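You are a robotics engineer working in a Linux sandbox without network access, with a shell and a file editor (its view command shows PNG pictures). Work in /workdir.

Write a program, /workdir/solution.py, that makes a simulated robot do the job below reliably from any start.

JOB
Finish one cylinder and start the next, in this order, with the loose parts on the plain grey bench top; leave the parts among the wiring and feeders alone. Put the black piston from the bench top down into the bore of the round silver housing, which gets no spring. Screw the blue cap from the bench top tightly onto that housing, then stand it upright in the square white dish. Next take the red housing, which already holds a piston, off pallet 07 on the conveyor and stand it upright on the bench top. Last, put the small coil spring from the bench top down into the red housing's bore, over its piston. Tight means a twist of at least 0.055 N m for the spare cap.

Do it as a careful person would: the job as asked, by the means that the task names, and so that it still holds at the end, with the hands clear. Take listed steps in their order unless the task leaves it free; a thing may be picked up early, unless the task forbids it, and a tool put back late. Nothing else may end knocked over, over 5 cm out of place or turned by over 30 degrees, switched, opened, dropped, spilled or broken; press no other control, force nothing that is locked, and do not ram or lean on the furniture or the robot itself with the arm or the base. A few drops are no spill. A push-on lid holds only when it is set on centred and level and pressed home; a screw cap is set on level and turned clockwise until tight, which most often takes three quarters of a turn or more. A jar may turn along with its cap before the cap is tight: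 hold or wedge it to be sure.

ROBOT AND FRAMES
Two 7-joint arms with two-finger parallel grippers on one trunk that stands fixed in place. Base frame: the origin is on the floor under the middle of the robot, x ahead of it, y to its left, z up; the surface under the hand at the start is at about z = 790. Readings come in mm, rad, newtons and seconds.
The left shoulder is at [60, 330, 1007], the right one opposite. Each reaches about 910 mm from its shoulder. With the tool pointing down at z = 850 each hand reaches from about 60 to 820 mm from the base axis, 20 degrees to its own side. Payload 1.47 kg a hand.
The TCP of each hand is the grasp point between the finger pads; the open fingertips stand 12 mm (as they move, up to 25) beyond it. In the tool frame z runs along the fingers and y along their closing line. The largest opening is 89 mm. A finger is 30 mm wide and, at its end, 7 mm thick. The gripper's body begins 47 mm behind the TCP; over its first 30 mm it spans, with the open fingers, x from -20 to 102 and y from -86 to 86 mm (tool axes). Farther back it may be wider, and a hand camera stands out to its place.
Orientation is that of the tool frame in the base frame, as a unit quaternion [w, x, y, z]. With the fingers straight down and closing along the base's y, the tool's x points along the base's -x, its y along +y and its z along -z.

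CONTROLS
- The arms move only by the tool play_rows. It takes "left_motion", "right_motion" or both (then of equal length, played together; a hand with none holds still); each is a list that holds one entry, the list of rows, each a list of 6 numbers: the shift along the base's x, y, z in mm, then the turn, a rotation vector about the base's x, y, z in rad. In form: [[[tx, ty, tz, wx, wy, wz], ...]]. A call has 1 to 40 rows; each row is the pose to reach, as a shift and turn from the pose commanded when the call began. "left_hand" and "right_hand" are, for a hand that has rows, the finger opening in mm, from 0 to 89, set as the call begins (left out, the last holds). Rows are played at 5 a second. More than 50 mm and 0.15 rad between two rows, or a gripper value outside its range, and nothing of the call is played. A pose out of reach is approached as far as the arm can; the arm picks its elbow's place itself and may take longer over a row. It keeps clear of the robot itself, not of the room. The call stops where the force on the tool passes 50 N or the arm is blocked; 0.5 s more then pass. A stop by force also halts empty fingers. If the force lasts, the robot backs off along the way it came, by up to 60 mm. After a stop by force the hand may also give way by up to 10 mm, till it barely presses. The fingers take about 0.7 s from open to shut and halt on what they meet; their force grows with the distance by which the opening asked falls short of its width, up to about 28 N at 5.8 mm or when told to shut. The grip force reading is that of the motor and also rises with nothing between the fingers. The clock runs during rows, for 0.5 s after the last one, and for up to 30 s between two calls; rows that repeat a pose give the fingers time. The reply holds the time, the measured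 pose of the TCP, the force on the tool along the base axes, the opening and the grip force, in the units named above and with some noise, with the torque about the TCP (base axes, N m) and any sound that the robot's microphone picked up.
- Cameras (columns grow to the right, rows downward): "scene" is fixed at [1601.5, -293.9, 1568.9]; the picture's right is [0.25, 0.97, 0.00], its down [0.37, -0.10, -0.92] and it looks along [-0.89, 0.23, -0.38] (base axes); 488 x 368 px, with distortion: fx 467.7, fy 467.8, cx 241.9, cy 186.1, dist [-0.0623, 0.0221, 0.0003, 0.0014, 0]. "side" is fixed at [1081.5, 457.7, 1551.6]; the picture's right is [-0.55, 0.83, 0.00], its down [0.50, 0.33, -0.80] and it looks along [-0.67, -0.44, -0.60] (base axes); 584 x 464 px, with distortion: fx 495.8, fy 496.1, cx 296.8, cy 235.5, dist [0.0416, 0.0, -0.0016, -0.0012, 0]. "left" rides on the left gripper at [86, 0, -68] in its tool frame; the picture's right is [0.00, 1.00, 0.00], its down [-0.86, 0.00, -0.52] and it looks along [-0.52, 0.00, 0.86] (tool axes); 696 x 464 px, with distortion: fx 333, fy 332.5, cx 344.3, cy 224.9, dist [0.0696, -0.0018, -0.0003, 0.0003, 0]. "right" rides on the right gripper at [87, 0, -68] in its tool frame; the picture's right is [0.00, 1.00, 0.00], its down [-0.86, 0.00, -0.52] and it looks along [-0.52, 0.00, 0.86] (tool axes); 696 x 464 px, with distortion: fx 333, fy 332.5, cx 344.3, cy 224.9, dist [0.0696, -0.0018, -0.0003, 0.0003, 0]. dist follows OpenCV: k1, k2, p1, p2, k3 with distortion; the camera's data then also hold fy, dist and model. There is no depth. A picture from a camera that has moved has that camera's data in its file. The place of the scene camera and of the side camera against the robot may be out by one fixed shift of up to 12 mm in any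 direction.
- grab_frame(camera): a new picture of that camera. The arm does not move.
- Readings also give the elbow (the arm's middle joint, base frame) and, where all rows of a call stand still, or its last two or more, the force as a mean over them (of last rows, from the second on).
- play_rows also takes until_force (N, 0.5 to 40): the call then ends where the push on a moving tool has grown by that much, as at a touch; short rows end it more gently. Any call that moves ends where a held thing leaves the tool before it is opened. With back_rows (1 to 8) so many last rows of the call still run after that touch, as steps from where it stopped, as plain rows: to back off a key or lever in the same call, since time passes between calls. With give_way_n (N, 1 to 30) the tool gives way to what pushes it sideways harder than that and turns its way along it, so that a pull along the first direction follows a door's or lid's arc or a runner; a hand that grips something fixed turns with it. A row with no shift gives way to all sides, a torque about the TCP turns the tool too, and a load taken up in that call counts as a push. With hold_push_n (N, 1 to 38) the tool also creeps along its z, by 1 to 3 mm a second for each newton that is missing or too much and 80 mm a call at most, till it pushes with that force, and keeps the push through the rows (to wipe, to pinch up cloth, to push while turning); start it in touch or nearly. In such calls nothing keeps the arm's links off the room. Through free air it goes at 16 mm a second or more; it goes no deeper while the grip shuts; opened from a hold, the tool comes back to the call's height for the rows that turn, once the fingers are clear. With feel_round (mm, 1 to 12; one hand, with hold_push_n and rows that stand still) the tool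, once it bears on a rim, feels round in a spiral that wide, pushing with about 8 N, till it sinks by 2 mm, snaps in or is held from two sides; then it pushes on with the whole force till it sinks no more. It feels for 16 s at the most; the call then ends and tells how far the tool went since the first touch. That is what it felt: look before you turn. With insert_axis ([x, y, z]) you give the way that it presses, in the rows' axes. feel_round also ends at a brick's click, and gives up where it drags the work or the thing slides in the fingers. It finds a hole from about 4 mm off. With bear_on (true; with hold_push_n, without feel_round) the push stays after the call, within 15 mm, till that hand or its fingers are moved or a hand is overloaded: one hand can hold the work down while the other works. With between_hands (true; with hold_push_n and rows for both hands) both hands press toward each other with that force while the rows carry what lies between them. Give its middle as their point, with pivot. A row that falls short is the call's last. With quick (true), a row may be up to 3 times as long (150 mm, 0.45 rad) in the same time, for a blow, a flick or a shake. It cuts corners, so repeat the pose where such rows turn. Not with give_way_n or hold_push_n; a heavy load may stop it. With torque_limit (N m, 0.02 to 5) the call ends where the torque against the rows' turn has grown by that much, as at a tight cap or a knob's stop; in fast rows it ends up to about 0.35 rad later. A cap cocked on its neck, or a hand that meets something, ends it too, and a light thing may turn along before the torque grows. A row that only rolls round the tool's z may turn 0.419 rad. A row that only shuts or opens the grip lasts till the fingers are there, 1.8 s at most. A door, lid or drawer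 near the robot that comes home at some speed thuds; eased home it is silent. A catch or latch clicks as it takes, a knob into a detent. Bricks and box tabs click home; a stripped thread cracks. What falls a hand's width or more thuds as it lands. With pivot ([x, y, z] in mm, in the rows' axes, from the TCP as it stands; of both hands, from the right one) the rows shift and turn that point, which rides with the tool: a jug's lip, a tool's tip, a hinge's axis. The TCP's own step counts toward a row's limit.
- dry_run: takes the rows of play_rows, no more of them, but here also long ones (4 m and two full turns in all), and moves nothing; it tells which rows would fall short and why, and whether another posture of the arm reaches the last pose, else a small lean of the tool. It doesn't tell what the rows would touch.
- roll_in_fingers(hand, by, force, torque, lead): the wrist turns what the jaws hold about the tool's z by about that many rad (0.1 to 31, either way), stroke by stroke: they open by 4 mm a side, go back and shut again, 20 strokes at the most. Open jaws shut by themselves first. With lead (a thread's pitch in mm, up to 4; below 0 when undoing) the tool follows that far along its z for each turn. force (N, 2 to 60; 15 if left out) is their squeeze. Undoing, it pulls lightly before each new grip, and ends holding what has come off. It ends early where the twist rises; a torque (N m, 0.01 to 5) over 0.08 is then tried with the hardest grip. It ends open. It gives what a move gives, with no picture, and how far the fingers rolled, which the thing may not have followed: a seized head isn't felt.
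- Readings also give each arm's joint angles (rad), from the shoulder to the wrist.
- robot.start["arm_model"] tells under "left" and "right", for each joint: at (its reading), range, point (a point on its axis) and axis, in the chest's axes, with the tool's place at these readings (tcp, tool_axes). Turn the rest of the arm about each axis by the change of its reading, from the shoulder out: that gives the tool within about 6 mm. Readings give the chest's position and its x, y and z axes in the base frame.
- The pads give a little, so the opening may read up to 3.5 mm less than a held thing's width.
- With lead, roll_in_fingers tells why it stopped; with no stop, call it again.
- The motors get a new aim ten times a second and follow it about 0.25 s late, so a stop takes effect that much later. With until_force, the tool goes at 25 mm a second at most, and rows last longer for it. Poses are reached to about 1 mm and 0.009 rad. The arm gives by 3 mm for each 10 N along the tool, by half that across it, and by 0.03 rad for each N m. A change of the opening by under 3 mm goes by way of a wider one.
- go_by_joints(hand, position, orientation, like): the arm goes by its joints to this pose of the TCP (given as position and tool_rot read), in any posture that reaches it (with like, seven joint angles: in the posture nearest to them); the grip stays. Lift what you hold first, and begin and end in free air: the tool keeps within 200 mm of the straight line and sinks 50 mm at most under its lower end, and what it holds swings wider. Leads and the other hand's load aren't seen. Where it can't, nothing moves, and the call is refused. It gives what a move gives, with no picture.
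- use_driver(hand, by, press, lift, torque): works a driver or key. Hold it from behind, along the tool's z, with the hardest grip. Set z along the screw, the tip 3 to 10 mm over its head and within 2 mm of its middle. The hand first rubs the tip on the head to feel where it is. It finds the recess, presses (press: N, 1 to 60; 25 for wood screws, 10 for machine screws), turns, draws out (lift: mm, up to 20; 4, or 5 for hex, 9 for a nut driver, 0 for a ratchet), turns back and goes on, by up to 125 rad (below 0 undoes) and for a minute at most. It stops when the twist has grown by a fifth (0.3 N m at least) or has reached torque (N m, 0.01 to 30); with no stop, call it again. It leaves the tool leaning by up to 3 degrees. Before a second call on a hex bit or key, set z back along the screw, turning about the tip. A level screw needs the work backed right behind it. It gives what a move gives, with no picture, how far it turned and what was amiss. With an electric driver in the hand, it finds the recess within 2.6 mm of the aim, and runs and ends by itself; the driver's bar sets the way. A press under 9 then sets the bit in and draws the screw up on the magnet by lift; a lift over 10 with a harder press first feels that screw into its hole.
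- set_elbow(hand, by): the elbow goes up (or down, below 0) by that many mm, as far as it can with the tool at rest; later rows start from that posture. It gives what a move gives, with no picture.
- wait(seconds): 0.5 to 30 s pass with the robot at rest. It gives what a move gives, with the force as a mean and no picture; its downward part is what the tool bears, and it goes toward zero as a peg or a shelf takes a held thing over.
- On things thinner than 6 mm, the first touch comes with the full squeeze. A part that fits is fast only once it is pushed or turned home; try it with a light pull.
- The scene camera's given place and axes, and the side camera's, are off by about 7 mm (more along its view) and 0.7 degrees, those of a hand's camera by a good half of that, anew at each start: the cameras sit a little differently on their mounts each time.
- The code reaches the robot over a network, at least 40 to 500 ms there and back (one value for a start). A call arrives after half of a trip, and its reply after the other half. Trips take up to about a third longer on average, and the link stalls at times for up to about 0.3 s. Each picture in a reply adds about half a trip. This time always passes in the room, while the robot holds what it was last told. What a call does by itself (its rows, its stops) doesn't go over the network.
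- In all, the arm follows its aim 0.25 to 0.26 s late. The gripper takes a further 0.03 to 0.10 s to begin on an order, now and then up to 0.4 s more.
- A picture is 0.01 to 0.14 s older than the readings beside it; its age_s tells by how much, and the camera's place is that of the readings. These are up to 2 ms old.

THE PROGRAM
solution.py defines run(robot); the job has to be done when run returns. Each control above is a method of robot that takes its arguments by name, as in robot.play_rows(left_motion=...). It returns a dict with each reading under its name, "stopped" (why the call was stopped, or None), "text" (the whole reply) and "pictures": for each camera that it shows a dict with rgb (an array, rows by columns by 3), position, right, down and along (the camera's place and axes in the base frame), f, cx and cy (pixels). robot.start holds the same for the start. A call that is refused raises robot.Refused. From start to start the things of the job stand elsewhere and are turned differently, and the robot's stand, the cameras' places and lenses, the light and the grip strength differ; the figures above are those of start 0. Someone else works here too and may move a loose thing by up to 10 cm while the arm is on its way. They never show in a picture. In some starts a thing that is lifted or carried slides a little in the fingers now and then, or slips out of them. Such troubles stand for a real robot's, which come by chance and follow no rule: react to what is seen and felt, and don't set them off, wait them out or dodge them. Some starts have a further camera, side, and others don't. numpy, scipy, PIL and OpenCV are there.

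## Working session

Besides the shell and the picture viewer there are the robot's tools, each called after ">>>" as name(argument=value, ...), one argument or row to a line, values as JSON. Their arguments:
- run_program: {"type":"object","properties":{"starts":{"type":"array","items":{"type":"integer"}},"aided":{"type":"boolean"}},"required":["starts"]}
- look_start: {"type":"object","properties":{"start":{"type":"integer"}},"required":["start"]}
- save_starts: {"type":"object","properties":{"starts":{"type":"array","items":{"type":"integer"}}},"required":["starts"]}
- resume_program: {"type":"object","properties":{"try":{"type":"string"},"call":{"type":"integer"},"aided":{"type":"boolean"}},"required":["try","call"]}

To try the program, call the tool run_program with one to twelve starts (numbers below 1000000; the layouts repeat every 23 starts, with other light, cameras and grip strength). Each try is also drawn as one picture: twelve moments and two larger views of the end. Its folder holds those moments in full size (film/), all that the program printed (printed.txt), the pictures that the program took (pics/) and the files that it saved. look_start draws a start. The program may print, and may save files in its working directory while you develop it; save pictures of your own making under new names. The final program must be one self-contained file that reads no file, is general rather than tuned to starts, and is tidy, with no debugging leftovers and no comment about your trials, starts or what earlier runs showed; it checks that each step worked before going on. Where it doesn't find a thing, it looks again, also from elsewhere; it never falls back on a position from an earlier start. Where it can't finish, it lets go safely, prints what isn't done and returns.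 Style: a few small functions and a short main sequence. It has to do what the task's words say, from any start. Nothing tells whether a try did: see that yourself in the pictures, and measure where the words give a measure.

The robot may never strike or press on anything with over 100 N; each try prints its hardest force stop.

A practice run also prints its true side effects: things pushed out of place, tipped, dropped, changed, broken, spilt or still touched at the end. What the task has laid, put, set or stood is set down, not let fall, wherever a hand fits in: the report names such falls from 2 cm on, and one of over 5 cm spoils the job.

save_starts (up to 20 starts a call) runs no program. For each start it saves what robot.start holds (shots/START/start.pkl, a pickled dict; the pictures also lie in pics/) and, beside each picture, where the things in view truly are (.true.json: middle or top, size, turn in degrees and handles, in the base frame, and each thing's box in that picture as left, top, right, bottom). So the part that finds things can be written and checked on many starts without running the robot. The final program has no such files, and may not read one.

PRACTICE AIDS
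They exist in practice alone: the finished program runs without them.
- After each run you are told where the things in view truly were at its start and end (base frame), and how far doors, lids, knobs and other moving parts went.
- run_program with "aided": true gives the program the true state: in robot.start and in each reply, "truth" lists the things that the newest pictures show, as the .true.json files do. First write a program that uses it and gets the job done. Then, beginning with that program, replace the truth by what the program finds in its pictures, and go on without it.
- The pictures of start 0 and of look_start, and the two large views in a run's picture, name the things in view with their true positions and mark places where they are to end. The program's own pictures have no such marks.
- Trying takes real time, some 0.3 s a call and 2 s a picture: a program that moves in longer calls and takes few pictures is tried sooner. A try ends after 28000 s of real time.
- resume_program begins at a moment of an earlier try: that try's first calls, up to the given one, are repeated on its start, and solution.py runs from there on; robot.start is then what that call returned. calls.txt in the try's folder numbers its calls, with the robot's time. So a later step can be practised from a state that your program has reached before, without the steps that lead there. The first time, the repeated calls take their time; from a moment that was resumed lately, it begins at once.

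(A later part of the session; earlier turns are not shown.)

```bash
cd /workdir; cat dev/main.py
```

```text
"""Finishes one cylinder (piston, cap, dish) and starts the next (red housing, spring).

Lengths are in mm and angles in degrees. A thing's place is its foot: the middle of its underside.
"""
import cv2
import numpy as np
from numpy.linalg import norm
from scipy.optimize import least_squares
from scipy.spatial.transform import Rotation

UP = np.array([0., 0., 1.])
BENCH = 790.          # first guess of the bench's height
CLEARANCE = 44        # a carried thing passes this high over the bench
BORE_DEPTH = 25       # height of a housing's rim
CAPPED_HEIGHT = 29
TIGHT = 0.085         # N m, with a margin over the 0.055 that is asked for

# How things look: colour channel, least score of a match, and layers (shade, radius, bottom, top)
# that are painted one over the other.
RINGS = [(-.3, 20, 0, 25), (1, 20, 25, 25), (-1, 17.75, 25, 25), (1, 12, 25, 25), (-.7, 10.5, 25, 25)]
LOOKS = {
    'piston': ('grey', .7, [(-1, 9.8, 0, 3.5), (-1, 4.2, 0, 24)]),
    'housing': ('grey', .5, RINGS),
    'cap': ('blue', .7, [(1, 20, 5.5, 8), (0, 4.5, 6, 6)]),
    'cylinder': ('blue', .7, [(1, 20, 26.5, 29), (0, 4.5, 27, 27)]),
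    'dish': ('grey', .45, [(1, 40, 10, 10), (-1, 37, 10, 10), (.7, 36, 3, 3)]),
    'red housing': ('red', .6, [(1, 20, 0, 25), (0, 4.5, 20, 27)]),
    'rod': ('grey', .5, [(1, 4, 27, 27), (.3, 1.7, 27, 27)]),
    'spring': ('grey', .55, [(1, 7, 0, 17)]),
}
# How things are gripped: their width, and the fingertips' height over their foot.
GRIPS = {'piston': (8.7, 16), 'cap': (40, 4), 'cylinder': (40, 14), 'red housing': (40, 12.5), 'spring': (14, 10)}


class Trouble(Exception):
    """A step did not work out."""


# ---------------------------------------------------------------- seeing

def blur(image, sigma):
    return cv2.GaussianBlur(image, (0, 0), sigma)


def grid(centre, cells, res):
    """A level square of points around the centre."""
    x, y = np.mgrid[-cells:cells + 1, -cells:cells + 1] * res
    return np.dstack([x, y, 0 * x]) + centre


class View:
    """A hand camera's picture, with the camera's place corrected for the error of its mount."""

    def __init__(self, picture, mount):
        self.picture = picture
        self.lens = np.array([[picture['f'], 0, picture['cx']], [0, picture['fy'], picture['cy']], [0, 0, 1]])
        self.remount(mount)
        rgb = picture['rgb'].astype(np.float32)
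        r, g, b = np.moveaxis((rgb / 128) ** 2.2, 2, 0)
        self.channels = {'grey': rgb.mean(2) / np.median(rgb[:250].mean(2)),
                         'blue': (b - (r + g) / 2) / (r + g + b + .03),
                         'red': (r - (b + g) / 2) / (r + g + b + .03)}

    def remount(self, mount):
        axes = Rotation.from_matrix(np.transpose([self.picture[k] for k in ('right', 'down', 'along')]))
        self.eye = self.picture['position'] + axes.apply(mount[:3])
        self.axes = (axes * Rotation.from_rotvec(mount[3:6])).as_matrix()

    def project(self, points):
        x, y, z = np.moveaxis((points - self.eye) @ self.axes, -1, 0)
        x, y = x / np.maximum(z, 1), y / np.maximum(z, 1)
        k1, k2, p1, p2, k3 = self.picture['dist']
        r = np.minimum(x * x + y * y, 4)
        s = 1 + r * (k1 + r * (k2 + r * k3))
        u = x * s + 2 * p1 * x * y + p2 * (r + 2 * x * x)
        v = y * s + 2 * p2 * x * y + p1 * (r + 2 * y * y)
        return np.float32(self.lens[0, 0] * u + self.lens[0, 2]), np.float32(self.lens[1, 1] * v + self.lens[1, 2])

    def shows(self, points):
        """Which points lie in the part of the picture that the fingers leave free."""
        u, v = self.project(points)
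        rows, columns = self.picture['rgb'].shape[:2]
        return (u > 0) & (u < columns - 1) & (v > 0) & (v < .6 * rows)

    def sample(self, channel, points):
        return cv2.remap(self.channels[channel], *self.project(points), cv2.INTER_CUBIC, borderMode=cv2.BORDER_REPLICATE)

    def outline(self, channel):
        """Rays (camera axes) along the outline of the largest patch of that colour."""
        image = cv2.resize(self.channels[channel], None, fx=3, fy=3, interpolation=cv2.INTER_CUBIC)
        level = max((np.percentile(image, 99.9) + np.median(image)) / 2, .25)
        contours = cv2.findContours(np.uint8(image > level), cv2.RETR_EXTERNAL, cv2.CHAIN_APPROX_NONE)[0]
        contours = [c for c in contours if cv2.contourArea(c) > max(2500, .85 * cv2.contourArea(cv2.convexHull(c)))]
        if not contours:
            raise Trouble(f'nothing {channel} is in view')
        pixels = max(contours, key=cv2.contourArea)
        pixels = (pixels[np.linspace(0, len(pixels) - 1, 120).astype(int)] - 1.) / 3
        rays = cv2.undistortPoints(pixels, self.lens, np.array(self.picture['dist']))[:, 0]
        return np.c_[rays, np.ones(len(rays))]


def miss(eye, rays, foot, bottom, top):
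    """By how much (x + iy) each ray misses a stretch of a thing's upright axis."""
    slope = (rays[..., 0] + 1j * rays[..., 1]) / rays[..., 2]
    at_bottom = complex(*(eye - foot)[:2]) + slope * (foot[2] + bottom - eye[2])
    rise = -(at_bottom * slope.conj()).real / (abs(slope) ** 2 + 1e-9)
    return at_bottom + slope * np.clip(rise, 0, top - bottom)


def fit_outlines(views, kind, foot, mount, doubt):
    """The foot and camera mount that best explain a coloured thing's outlines, and the misfit in pixels.

    doubt holds the standard deviations of the given mount (six numbers) and foot (three).
    """
    channel, _, ((_, radius, bottom, top), *_) = LOOKS[kind]
    outlines = [view.outline(channel) for view in views]
    start, doubt = np.r_[mount, foot, 0], np.r_[doubt, .5]      # the last is how far blur eats into an outline

    def errors(x):
        gaps = []
        for view, outline in zip(views, outlines):
            view.remount(x[:6])
            gap = abs(miss(view.eye, outline @ view.axes.T, x[6:9], bottom, top)) - radius
            gaps.append(gap * view.lens[0, 0] / norm(x[6:9] - view.eye) + x[9])
        return np.r_[np.concatenate(gaps), (x - start) / doubt]

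    fit = least_squares(errors, start, x_scale=doubt)
    print('fit', fit.x[:3], np.degrees(fit.x[3:6]), fit.x[6:], fit.fun.std())
    return fit.x[6:9], fit.x[:6], fit.fun.std()


def edges(image, res):
    sigma = max(.6 / res, 1)
    return blur(image, sigma) - blur(image, 3 * sigma)


def grain(image, res):
    """The direction of fine lines, be they bright or dark, as a doubled angle."""
    x, y = np.gradient(blur(image, max(.2 / res, .5)), res)
    weight = x * x + y * y + (.06 * min(1, .5 / res)) ** 2
    return blur(np.dstack([(x * x - y * y) / weight, 2 * x * y / weight]), .8 / res)


def templates(kind, eye, points, foot, res):
    """Yields, for each way the thing may be turned, its expected picture and the windows to compare."""
    rays = points - eye
    if kind == 'spring':
        coils = [miss(eye, rays, foot, z, z) + 1e-6 for z in np.linspace(.5, 16.5, 12)]
        lines = sum((c / abs(c)) ** 2 * np.exp(-(abs(c) - 6.5) ** 2 / 1.3) for c in coils)
        lines /= abs(lines) + .7
        yield blur(np.float32(np.dstack([lines.real, lines.imag])), .8 / res), [abs(miss(eye, rays, foot, 0, 17)) < 9.5]
        return
    layers = [(shade, radius, miss(eye, rays, foot, *span)) for shade, radius, *span in LOOKS[kind][2]]
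    for turn in np.exp(1j * np.radians(np.arange(0, 90, 6))) if kind == 'dish' else [1]:
        image = np.zeros(points.shape[:2], np.float32)
        for shade, radius, offset in layers:
            x, y = abs((offset * turn).real), abs((offset * turn).imag)
            distance = np.maximum(x, y) if kind == 'dish' else abs(offset)
            image += np.clip((radius - distance) / res + .5, 0, 1) * (shade - image)
        image = edges(image, res)
        window = blur(abs(image), 1 / res) > .08 * abs(image).max()
        yield image, [window & (x > y), window & (x <= y)] if kind == 'dish' else [window]


def match(view, kind, guess, span, res):
    """The score (up to 1) and foot of the best match within span of the guess."""
    channel, _, layers = LOOKS[kind]
    centre = guess + UP * layers[0][3]
    reach, size = round(span / res), round((layers[0][1] * 1.4 + 14) / res)
    image = view.sample(channel, grid(centre, reach + size, res))
    image, noise = (grain(image, res), .1) if kind == 'spring' else (edges(image, res), .01)
    image = np.atleast_3d(image)
    power = (image ** 2).sum(2) + noise ** 2
    score = 0
    for expected, windows in templates(kind, view.eye, grid(centre, size, res), guess, res):
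        parts = [(np.atleast_3d(expected) * w[..., None], np.float32(w)) for w in windows]
        score = np.maximum(score, np.min([
            cv2.matchTemplate(image, part, cv2.TM_CCORR)
            / np.sqrt((part ** 2).sum() * cv2.matchTemplate(power, w, cv2.TM_CCORR)) for part, w in parts], 0))
    score *= view.shows(grid(centre, reach, res))
    i, j = np.add(np.unravel_index(score[1:-1, 1:-1].argmax(), (2 * reach - 1,) * 2), 1)
    fine = [(a - c) / min(2 * (a - 2 * b + c), -1e-9) for a, b, c in (score[i - 1:i + 2, j], score[i, j - 1:j + 2])]
    return float(score[i, j]), guess + res * np.r_[np.clip(fine, -1, 1) + [i - reach, j - reach], 0]


def sightings(views, kind, height):
    """Places on the bench that may hold the thing, the likeliest first."""
    span, res = (110, 1.5) if kind == 'dish' else (38, .8)
    found = []
    for view in views:
        for tile in grid([*view.eye[:2], height], 380 // span // 2 + 1, 2 * span - 6).reshape(-1, 3):
            if view.shows(grid(tile, 2, span / 2)).any():
                found.append(match(view, kind, tile, span, res))
    places = []
    for score, foot in sorted(found, key=lambda f: -f[0]):
        if score > .65 * LOOKS[kind][1] and all(norm(foot - other) > 20 for other in places):
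            places.append(foot)
    return places


def clutter(view, centre, span):
    """Points on the bench around the centre, and how much there is to see at each."""
    points = grid(centre + 4 * UP, span, 1.)
    return points, np.maximum(abs(edges(view.sample('grey', points), 1)) - .006, 0)


# ---------------------------------------------------------------- moving

def orientation(yaw, tilt):
    """Fingers down and camera toward the robot, then leaned forward by tilt and turned by yaw."""
    return Rotation.from_euler('ZY', [yaw, 180 - tilt], degrees=True)


def fingertips(opening):
    """How far the fingertips stand beyond the TCP."""
    return np.interp(opening, [0, 13, 25, 38, 45, 60, 89], [24.8, 25.3, 25.1, 24.2, 23.5, 21.3, 12.2])


class Arm:
    def __init__(self, robot, side):
        self.robot, self.side, self.reply = robot, side, robot.start
        self.sign = 1 if side == 'left' else -1
        self.shoulder = np.array([60, 330 * self.sign])
        self.mount = np.zeros(6)
        self.load = None
        self.hang = np.zeros(3)     # the load's foot in the tool frame
        self.yaw = self.tilt = 0.
        self.resync()

    def read(self, name):
        return np.array(self.reply[f'{self.side}_{name}'])

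    def resync(self):
        """Takes the measured pose as the commanded one."""
        self.aim, self.turn = self.read('position'), Rotation.from_quat(np.roll(self.read('tool_rot'), -1))
        x, y, _ = self.turn.apply([-1, 0, 0])
        self.yaw += (np.degrees(np.arctan2(y, x)) - self.yaw + 180) % 360 - 180

    def strain(self, place):
        """How far a place is from where the arm works best; it reaches up to 230."""
        return abs(norm(place[:2] - self.shoulder) - 470)

    def easy_yaw(self, place, extra=0):
        """A yaw well within the wrist's range at that place; extra may be from -90 to 200."""
        x, y = place[:2] - self.shoulder
        return np.degrees(np.arctan2(y, x)) + self.sign * (110 + extra)

    def move(self, to=None, yaw=None, tilt=None, step=40, grip=None, **options):
        """Moves in a straight line; tells why it stopped early, if it did."""
        start = np.r_[self.aim, self.yaw, self.tilt]
        goal = np.r_[self.aim if to is None else to, self.yaw if yaw is None else yaw, self.tilt if tilt is None else tilt]
        count = int(max(norm((goal - start)[:3]) / step, norm((goal - start)[3:]) / 7.5)) + 1
        if grip is not None:
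            options[f'{self.side}_hand'] = float(grip)
        calls = 1 + max(count // 41, int(abs(goal[3] - start[3]) // 165))
        for poses in np.array_split(np.linspace(start, goal, count + 1)[1:], calls):
            rows = [np.r_[p[:3] - self.aim, (orientation(*p[3:]) * self.turn.inv()).as_rotvec()].tolist() for p in poses]
            self.reply = self.robot.play_rows(**{f'{self.side}_motion': [rows]}, **options)
            self.aim, (self.yaw, self.tilt) = poses[-1, :3], poses[-1, 3:]
            self.turn = orientation(self.yaw, self.tilt)
            stopped = self.reply['stopped']
            if stopped or norm(self.read('position') - self.aim) > 8:
                self.resync()
                return stopped or 'fell short'

    def go(self, to=None, yaw=None, tilt=None, **options):
        """A move through free air, which has to arrive with its load."""
        stopped = self.move(to, yaw, tilt, **options)
        self.check_load()
        if stopped:
            raise Trouble(f'the {self.side} arm did not get through: {stopped}')

    def check_load(self):
        if self.load and not self.holds(self.load):
            kind, self.load = self.load, None
            raise Trouble(f'the {kind} slipped out of the fingers')

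    def holds(self, kind):
        return -4 < self.read('grip_width') - GRIPS[kind][0] < 2.5

    def settle(self, to):
        """Goes to a point, and corrects what the servos leave over."""
        self.go(to)
        for _ in range(2):
            error = self.read('position') - to
            if norm(error) < .9:
                break
            self.aim = self.aim + .4 * error
            self.go(to)

    def feel_down(self, to, force=3):
        """Creeps to the point; tells whether something was touched on the way."""
        touched = self.move(to, step=1.5, until_force=force)
        self.check_load()
        return bool(touched)

    def feel_in(self, mouth, depth, play):
        """Lowers the load's foot that deep into a mouth, by light touches where the mouth most likely is."""
        spots = grid(mouth, 24, .25)
        away = norm(spots - mouth, axis=2)
        odds = np.exp(-(away / .6) ** 2) + .01 * np.exp(-(away / 3.5) ** 2)
        self.settle(self.over(mouth + (CLEARANCE - BORE_DEPTH) * UP))
        self.feel_down(self.over(mouth + 4 * UP))
        for _ in range(20):
            spot = spots.reshape(-1, 3)[blur(odds, 3).argmax()]
            self.settle(self.over(np.r_[spot[:2], max(self.foot()[2], mouth[2]) + 2.5]))
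            touched = self.feel_down(self.over(spot - depth * UP))
            print('feel', self.load, touched, spot - mouth, self.foot() - mouth)
            if self.foot()[2] < mouth[2] - .45 * depth:
                return
            odds *= 1 - .9 * np.exp(-(norm((spots - self.foot())[..., :2], axis=2) / play) ** 4)
        raise Trouble(f'the {self.load} does not go in')

    def rise(self, height):
        if self.aim[2] < height - 3:
            self.go([*self.aim[:2], height], step=20)

    def look(self, place, offset, yaw=None, tilt=0, **options):
        """A picture with the place at that offset from the TCP, in tool axes."""
        yaw = self.easy_yaw(place) if yaw is None else yaw
        self.go(place - orientation(yaw, tilt).apply(offset), yaw, tilt, **options)
        return View(self.robot.grab_frame(camera=self.side)['pictures'][self.side], self.mount)

    def foot(self):
        """Where the load's foot is."""
        return self.read('position') + self.turn.apply(self.hang)

    def over(self, foot):
        """The TCP's place that puts the load's foot there."""
        return foot - self.turn.apply(self.hang)


class Cell:
    """The two arms, and what is known of the things on the bench."""

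    def __init__(self, robot):
        self.left, self.right = self.arms = Arm(robot, 'left'), Arm(robot, 'right')
        self.bench = BENCH
        self.places = {}
        self.views = []
        self.surveys = 0
        self.middle = None

    def park(self, arm):
        spot = np.array([280, 400 * arm.sign, self.bench + 360])
        if norm(arm.aim - spot) > 20:
            arm.rise(self.bench + 85)
            arm.go(spot, 20 * arm.sign, 0, grip=89)

    def use(self, *places, arm=None):
        """The arm that suits all of the places best, with the other one out of its way."""
        arm = arm or min(self.arms, key=lambda a: max(a.strain(p) for p in places))
        self.park(self.right if arm is self.left else self.left)
        return arm

    def in_reach(self, *places):
        return any(all(arm.strain(p) < 230 for p in places) for arm in self.arms)

    def survey(self):
        """Pictures of the whole working area, from other places each time."""
        height, shift = [(190, 0), (140, 40), (250, -30)][self.surveys % 3]
        self.surveys += 1
        self.views = []
        for arm, y in ((self.right, -230), (self.left, 110)):
            self.use(arm=arm)
            for x in np.linspace(270, 720 - height, 700 // height):
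                view = arm.look(np.array([x, y + shift, self.bench]), (0, 0, height), 10 * arm.sign, grip=None if arm.load else 89)
                self.views.append((arm, view))

    def guesses(self, kind, arm):
        """Yields places worth a close look: the last known, those around it, then anywhere."""
        def likely(views):
            others = [p for k, p in self.places.items() if k not in (kind, 'dish')]
            places = [p for p in sightings(views, kind, self.bench)
                      if self.in_reach(p) and all(norm((p - q)[:2]) > 25 for q in others)]
            return places[:8 if kind == 'spring' else 2]

        def surveyed():
            for owner, view in self.views:
                view.remount(owner.mount)
            return likely([view for _, view in self.views])

        known = [self.places[kind]] if kind in self.places else surveyed()
        if known:
            yield known[0]
            yield from likely([self.use(known[0], arm=arm).look(known[0], (-20, 0, 190))])[:2]
            yield from known[1:]
        for _ in range(0 if arm and arm.load else 2):
            self.survey()
            yield from surveyed()

    def find(self, kind, arm=None):
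        """Locates a thing by a close look; gives the arm that looked and its view."""
        for guess in self.guesses(kind, arm):
            for _ in range(3):
                looker = self.use(guess, arm=arm)
                if looker.strain(guess) > 230:
                    self.places[kind] = guess
                    raise Trouble(f'the {kind} is out of reach of the {looker.side} arm')
                height = CLEARANCE + looker.hang[2] if looker.load else 85
                view = looker.look(guess, (30, 0, height + 40) if kind == 'dish' else (55, 0, height))
                score, foot = match(view, kind, guess, 20, .8)
                if kind != 'dish':
                    score, foot = match(view, kind, foot, 2, .3)
                if score < LOOKS[kind][1]:
                    break
                if norm(foot - guess) < 8:
                    self.places[kind] = foot
                    return looker, view
                guess = foot
        self.places.pop(kind, None)
        raise Trouble(f'the {kind} cannot be found')

    def calibrate(self, arm):
        """Finds the error of a hand camera's mount, and the bench's height, from views of the cap."""
        self.find('cap', arm)
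        cap = self.places['cap']
        poses = [((-30, 60, 150), -90, 0), ((40, 0, 85), -90, 0), ((0, -40, 85), 0, 0),
                 ((0, -50, 120), 0, -25), ((40, 30, 85), 80, 0), ((0, 0, 105), 80, 20)]
        views = [arm.look(cap, offset, arm.easy_yaw(cap, extra), tilt) for offset, extra, tilt in poses]
        cap, mount, misfit = fit_outlines(views, 'cap', cap, arm.mount, [5, 5, 8, .008, .008, .008, 30, 30, 3])
        if misfit > .7:
            raise Trouble('the views of the cap disagree')
        arm.mount, self.places['cap'], self.middle, self.bench = mount, cap, cap, cap[2]

    def free_yaw(self, arm, view, kind):
        """The yaw at which the fingers have most room beside the thing."""
        foot, half = self.places[kind], GRIPS[kind][0] / 2
        points, busy = clutter(view, foot, 60)
        for _, radius, *span in LOOKS[kind][2]:
            busy[abs(miss(view.eye, points - view.eye, foot, 0, span[1])) < radius + 6] = 0
        offset = (points - foot) @ [1, 1j, 0]

        def cost(extra):
            local = offset * np.exp(-1j * np.radians(arm.easy_yaw(foot, extra)))
            return busy[(abs(local.real) < 19) & (abs(local.imag) < half + 26)].sum() + abs(extra) / 90

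        return arm.easy_yaw(foot, min(range(-90, 90, 15), key=cost))

    def grip(self, arm, kind, foot, yaw, tilt=0):
        """Takes hold of the thing at that foot and lifts it."""
        width, height = GRIPS[kind]
        turn = orientation(yaw, tilt)
        tcp = foot + height * UP - turn.apply([0, 0, fingertips(width)])
        arm.go([*tcp[:2], arm.aim[2]], yaw, tilt, grip=width + 16)
        arm.settle(tcp + (34 - height) * UP)
        if arm.feel_down(tcp, force=5):
            raise Trouble(f'something is in the way beside the {kind}')
        arm.settle(tcp)
        arm.move(grip=0)
        if not arm.holds(kind):
            raise Trouble(f'the fingers missed the {kind}')
        arm.load, arm.hang = kind, turn.inv().apply(foot - arm.read('position')) * [1, 0, 1]
        self.places.pop(kind, None)
        arm.rise(tcp[2] + CLEARANCE)

    def pick(self, kind, *goals):
        """Picks a thing up from the bench with an arm that also reaches the goals, and gives that arm."""
        if kind not in self.places:
            self.find(kind)
        if not self.in_reach(self.places[kind], *goals):
            self.stand(self.pick(kind, self.middle))
        arm, view = self.find(kind, self.use(self.places[kind], *goals))
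        self.grip(arm, kind, self.places[kind], self.free_yaw(arm, view, kind))
        return arm

    def release(self, arm):
        arm.move(grip=arm.read('grip_width') + 12)
        arm.load = None
        arm.rise(self.bench + 85)

    def set_down(self, arm, foot):
        """Lowers the load till it stands there, and lets go."""
        kind = arm.load
        arm.go(arm.over(foot + CLEARANCE * UP))
        arm.go(arm.over(foot + 20 * UP), step=10)
        if not arm.feel_down(arm.over(foot - 6 * UP)) or not arm.holds(kind):
            raise Trouble(f'the {kind} met no support')
        self.places[kind] = np.r_[arm.foot()[:2], foot[2]]
        self.release(arm)

    def stand(self, arm):
        """Stands the load on a free spot of the bench that both arms reach."""
        view = arm.look(self.middle, (0, 0, 190), arm.easy_yaw(self.middle, 65 if arm.tilt else 0), arm.tilt)
        points, busy = clutter(view, self.middle, 140)
        busy[~view.shows(points)] = .03
        away = norm((points - self.middle)[..., :2], axis=2)
        cost = blur(busy, 26) * 1000 + away / 500 + (away > 80) * 1000
        self.set_down(arm, np.r_[points.reshape(-1, 3)[cost.argmin(), :2], self.bench])

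    def recover(self):
        """Leaves both hands empty and clear of the bench."""
        for arm in self.arms:
            if arm.load and arm.holds(arm.load):
                arm.rise(self.bench + CLEARANCE + arm.hang[2])
                self.stand(arm)
            elif arm.aim[2] < self.bench + 80:
                self.release(arm)
            arm.load = None


# ---------------------------------------------------------------- the steps

def get_ready(cell):
    for arm in (cell.left, cell.right):
        if not arm.mount.any():
            cell.calibrate(arm)


def insert_piston(cell):
    cell.find('housing')
    arm = cell.pick('piston', cell.places['housing'])
    cell.find('housing', arm)
    arm.feel_in(cell.places['housing'] + BORE_DEPTH * UP, 13.5, .7)
    cell.release(arm)
    cell.find('housing', arm)


def screw_cap(cell):
    cell.find('housing')
    arm = cell.pick('cap', cell.places['housing'])
    cell.find('housing', arm)
    seat = cell.places['housing'] + (CAPPED_HEIGHT - 8) * UP
    arm.feel_in(cell.places['housing'] + BORE_DEPTH * UP, 5, 1.2)
    arm.move(yaw=arm.yaw - 90, hold_push_n=6)
    arm.resync()
    print('turned', arm.foot() - seat, arm.read('contact_force'), arm.read('wrist_torque'))
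    cell.release(arm)
    cell.places['cylinder'] = cell.places.pop('housing')


def tighten_cap(cell):
    arm, _ = cell.find('cylinder')
    top = cell.places['cylinder'] + (CAPPED_HEIGHT + fingertips(20)) * UP
    arm.go([*top[:2], arm.aim[2]], arm.easy_yaw(top) + 45, grip=20)
    arm.settle(top + 9 * UP)
    arm.feel_down(top - 4 * UP)
    print('top', arm.read('position') - top, arm.read('contact_force'))
    for _ in range(3):
        arm.move(hold_push_n=30)
    for _ in range(3):
        arm.move(yaw=arm.yaw - 30, hold_push_n=30)
        print('twist', arm.read('position') - top, arm.read('contact_force'), arm.read('wrist_torque'))
    arm.resync()
    arm.move(arm.aim + 20 * UP, step=4)
    arm.resync()
    arm.rise(cell.bench + 85)


def fill_dish(cell):
    cell.find('dish')
    arm = cell.pick('cylinder', cell.places['dish'])
    cell.find('dish', arm)
    cell.set_down(arm, cell.places['dish'] + 3 * UP)


def fetch_red_housing(cell):
    arm = cell.use(arm=cell.left)
    arm.rise(cell.bench + 200)
    arm.go([420, 100, cell.bench + 360], grip=89)
    views = [arm.look(np.array([x, y, cell.bench + 360]), (0, 0, 0), yaw, 15) for x, y, yaw in ((520, 170, 40), (480, 330, 10))]
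    foot = views[1].eye + views[1].axes @ views[1].outline('red').mean(0) * 350
    doubt = [1e-6] * 6 + [300] * 3
    foot, _, misfit = fit_outlines(views, 'red housing', foot, arm.mount, doubt)
    yaw = arm.easy_yaw(foot, 65)
    arm.go(yaw=yaw, tilt=-25)
    views.append(arm.look(foot, (15, 0, 100), yaw, -25))
    foot, _, misfit = fit_outlines(views, 'red housing', foot, arm.mount, doubt)
    cell.grip(arm, 'red housing', foot, yaw, -25)
    arm.go([*(cell.middle[:2] + [0, 100]), arm.aim[2]])
    cell.stand(arm)


def insert_spring(cell):
    cell.find('red housing')
    arm = cell.pick('spring', cell.places['red housing'])
    _, view = cell.find('red housing', arm)
    housing = cell.places['red housing']
    score, rod = match(view, 'rod', housing, 4, .25)
    print('rod', score, rod - housing)
    rim = housing + .8 * (rod - housing) + BORE_DEPTH * UP
    arm.feel_in(rim + 2 * UP, 9.5, 1.2)
    cell.release(arm)
    cell.find('red housing', arm)


STEPS = [get_ready, insert_piston, screw_cap, tighten_cap, fill_dish, fetch_red_housing, insert_spring]


def run(robot):
    cell = Cell(robot)
    for step in STEPS:
        for attempt in range(3):
            try:
                step(cell)
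                break
            except Trouble as trouble:
                print(f'{step.__name__}: {trouble}')
                cell.recover()
        else:
            print('not done:', step.__name__)
            break
    for arm in cell.arms:
        cell.park(arm)
```

```bash
cd /workdir; cat dev/wrap.py; cat dev/sum.sh; cat dev/pk.py; cat dev/show.py; ls runs | tail -20; ls; ls dev
```

```text
"""dev wrapper: logs calls, pictures and truth to files"""
import sys,pickle,builtins,traceback,numpy as np,cv2
sys.path.insert(0,'/workdir/dev')
np.set_printoptions(precision=2,suppress=True,linewidth=200)
cv2.setNumThreads(1)
import main
NAMES={'piston':'large piston','housing':'housing','cap':'spare cap','cylinder':'housing','dish':'weighing dish','red housing':'red','spring':'coil spring'}
class Spy:
    def __init__(s,robot):
        s.robot=robot;s.start=robot.start;s.Refused=robot.Refused;s.f=open('trace.txt','w');s.n=0;s.pics=[];s.T={};s.note(robot.start)
    def note(s,r):
        for t in r.get('truth') or []:
            if 'centre' not in t and t['name']!='weighing dish': continue
            n=t['name'];p=np.array(t.get('centre') or t['top'],float)
            if n=='large-bore housing':
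                reds=[np.array(u['top'][:2]) for u in r['truth'] if u['name']=='housing red']
                silv=[np.array(u['top'][:2]) for u in r['truth'] if u['name']=='housing silver']
                if any(np.linalg.norm(q-p[:2])<14 for q in reds): n='red'
                elif any(np.linalg.norm(q-p[:2])<14 for q in silv): n='housing'
                else: n='red' if p[2]>900 or ('red' in s.T and np.linalg.norm(s.T['red'][0]-p)<15) else 'housing'
            s.T[n]=(p,t.get('tilt'),t.get('yaw'))
    def log(s,*a): print(*a,file=s.f,flush=True)
    def __getattr__(s,name):
        f=getattr(s.robot,name)
        def call(**k):
            r=f(**k);s.n+=1;s.note(r)
            if name=='grab_frame':
                s.pics.append(dict(n=s.n,pic=r['pictures'][k['camera']],hand=k['camera'],truth=r.get('truth')))
                s.log(s.n,'PIC',len(s.pics)-1,k['camera'],' '.join(f'{n}:{v[0].astype(int)}t{v[1]}' for n,v in s.T.items() if n in NAMES.values()))
            else:
                h='left' if 'left_motion' in k or k.get('hand')=='left' else 'right'
                o={a:b for a,b in k.items() if 'motion' not in a}
                s.log(s.n,r['t'],h[0],np.array(r[h+'_position']),'F',np.array(r[h+'_contact_force']),'Tz',r[h+'_wrist_torque'][2],'g',r[h+'_grip_width'],'q7',r[h+'_joint angles'][6],o or '',r['stopped'] or '',r['text'].split('chest axes')[1].partition('\n')[2][:160].replace('\n',' '))
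            return r
        return call
def run(robot,entry=None):
    spy=Spy(robot);cells=[]
    def pr(*a): spy.log('>>>',*a); (builtins.print(*a) if len(a)==1 else None)
    main.print=pr
    m0=main.match
    def match(view,kind,guess,span,res):
        sc,f=m0(view,kind,guess,span,res)
        if span<=20:
            t=spy.T.get(NAMES.get(kind));spy.log('   match',kind,'%.2f'%sc,f,'err',(f-t[0])[:2] if t else '')
        return sc,f
    main.match=match
    i0=main.Cell.__init__
    def init(c,r): i0(c,r);cells.append(c)
    main.Cell.__init__=init
    try: (entry or main.run)(spy)
    finally:
        mounts={a.side:a.mount for a in cells[0].arms} if cells else {}
        for p in spy.pics:
            p['pic']=dict(p['pic']);p['pic']['rgb']=cv2.imencode('.png',p['pic']['rgb'])[1]
        pickle.dump(dict(pics=spy.pics,mounts=mounts,bench=cells[0].bench if cells else 790),open('pics.pkl','wb'))
#!/bin/bash
for d in /workdir/runs/$1*; do echo "== $d"; grep -E '^>>>|left the tool|PICX' $d/trace.txt | cut -c1-150 | grep -v -E "${2:-zzzz}"; done
import pickle,cv2,sys,glob,numpy as np
sys.path.insert(0,'/workdir/dev')
import main
from show import sheet
np.set_printoptions(precision=2,suppress=True,linewidth=200)
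def load(run):
    d=pickle.load(open(glob.glob(f'/workdir/runs/{run}*/pics.pkl')[0],'rb'))
    for p in d['pics']:
        p['pic']['rgb']=cv2.imdecode(p['pic']['rgb'],1)
    return d
def view(d,n):
    p=[p for p in d['pics'] if p['n']==n][0]
    return main.View(p['pic'],d['mounts'][p['hand']])
if __name__=='__main__':
    d=load(sys.argv[1]);sheet([view(d,int(n)).picture['rgb'] for n in sys.argv[2:]],2,'/workdir/v/a.png')
import pickle,sys,cv2,numpy as np
def sheet(ims,cols,out,scale=1.0):
    ims=[cv2.resize(i,None,fx=scale,fy=scale,interpolation=cv2.INTER_CUBIC if scale>1 else cv2.INTER_AREA) if scale!=1 else i for i in ims]
    ims=[np.dstack([i]*3) if i.ndim==2 else i for i in ims]
    h=max(i.shape[0] for i in ims);w=max(i.shape[1] for i in ims)
    rows=(len(ims)+cols-1)//cols
    M=np.zeros((rows*h,cols*w,3),np.uint8)
    for k,i in enumerate(ims): M[k//cols*h:k//cols*h+i.shape[0],k%cols*w:k%cols*w+i.shape[1]]=np.clip(i,0,255)
    cv2.imwrite(out,M[...,::-1])
015_start1
016_start1
016_start17
016_start8
017_start11
017_start20
017_start3
017_start33
017_start4
017_start45
017_start5
018_start1
019_start3
020_start3
021_start0
021_start1
021_start2
021_start4
021_start5
021_start6
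crop.py
dev
mont.py
pics
runs
shots
solution.py
start0
summ.py
v
__pycache__
cal.pkl
data.py
lib0.py
main.py
pk.py
see.py
show.py
sum.sh
t1.py
t2.py
t3.py
t4.py
t5.py
t6.py
t7.py
vis0.py
vis1.py
vis2.py
wrap.py
```

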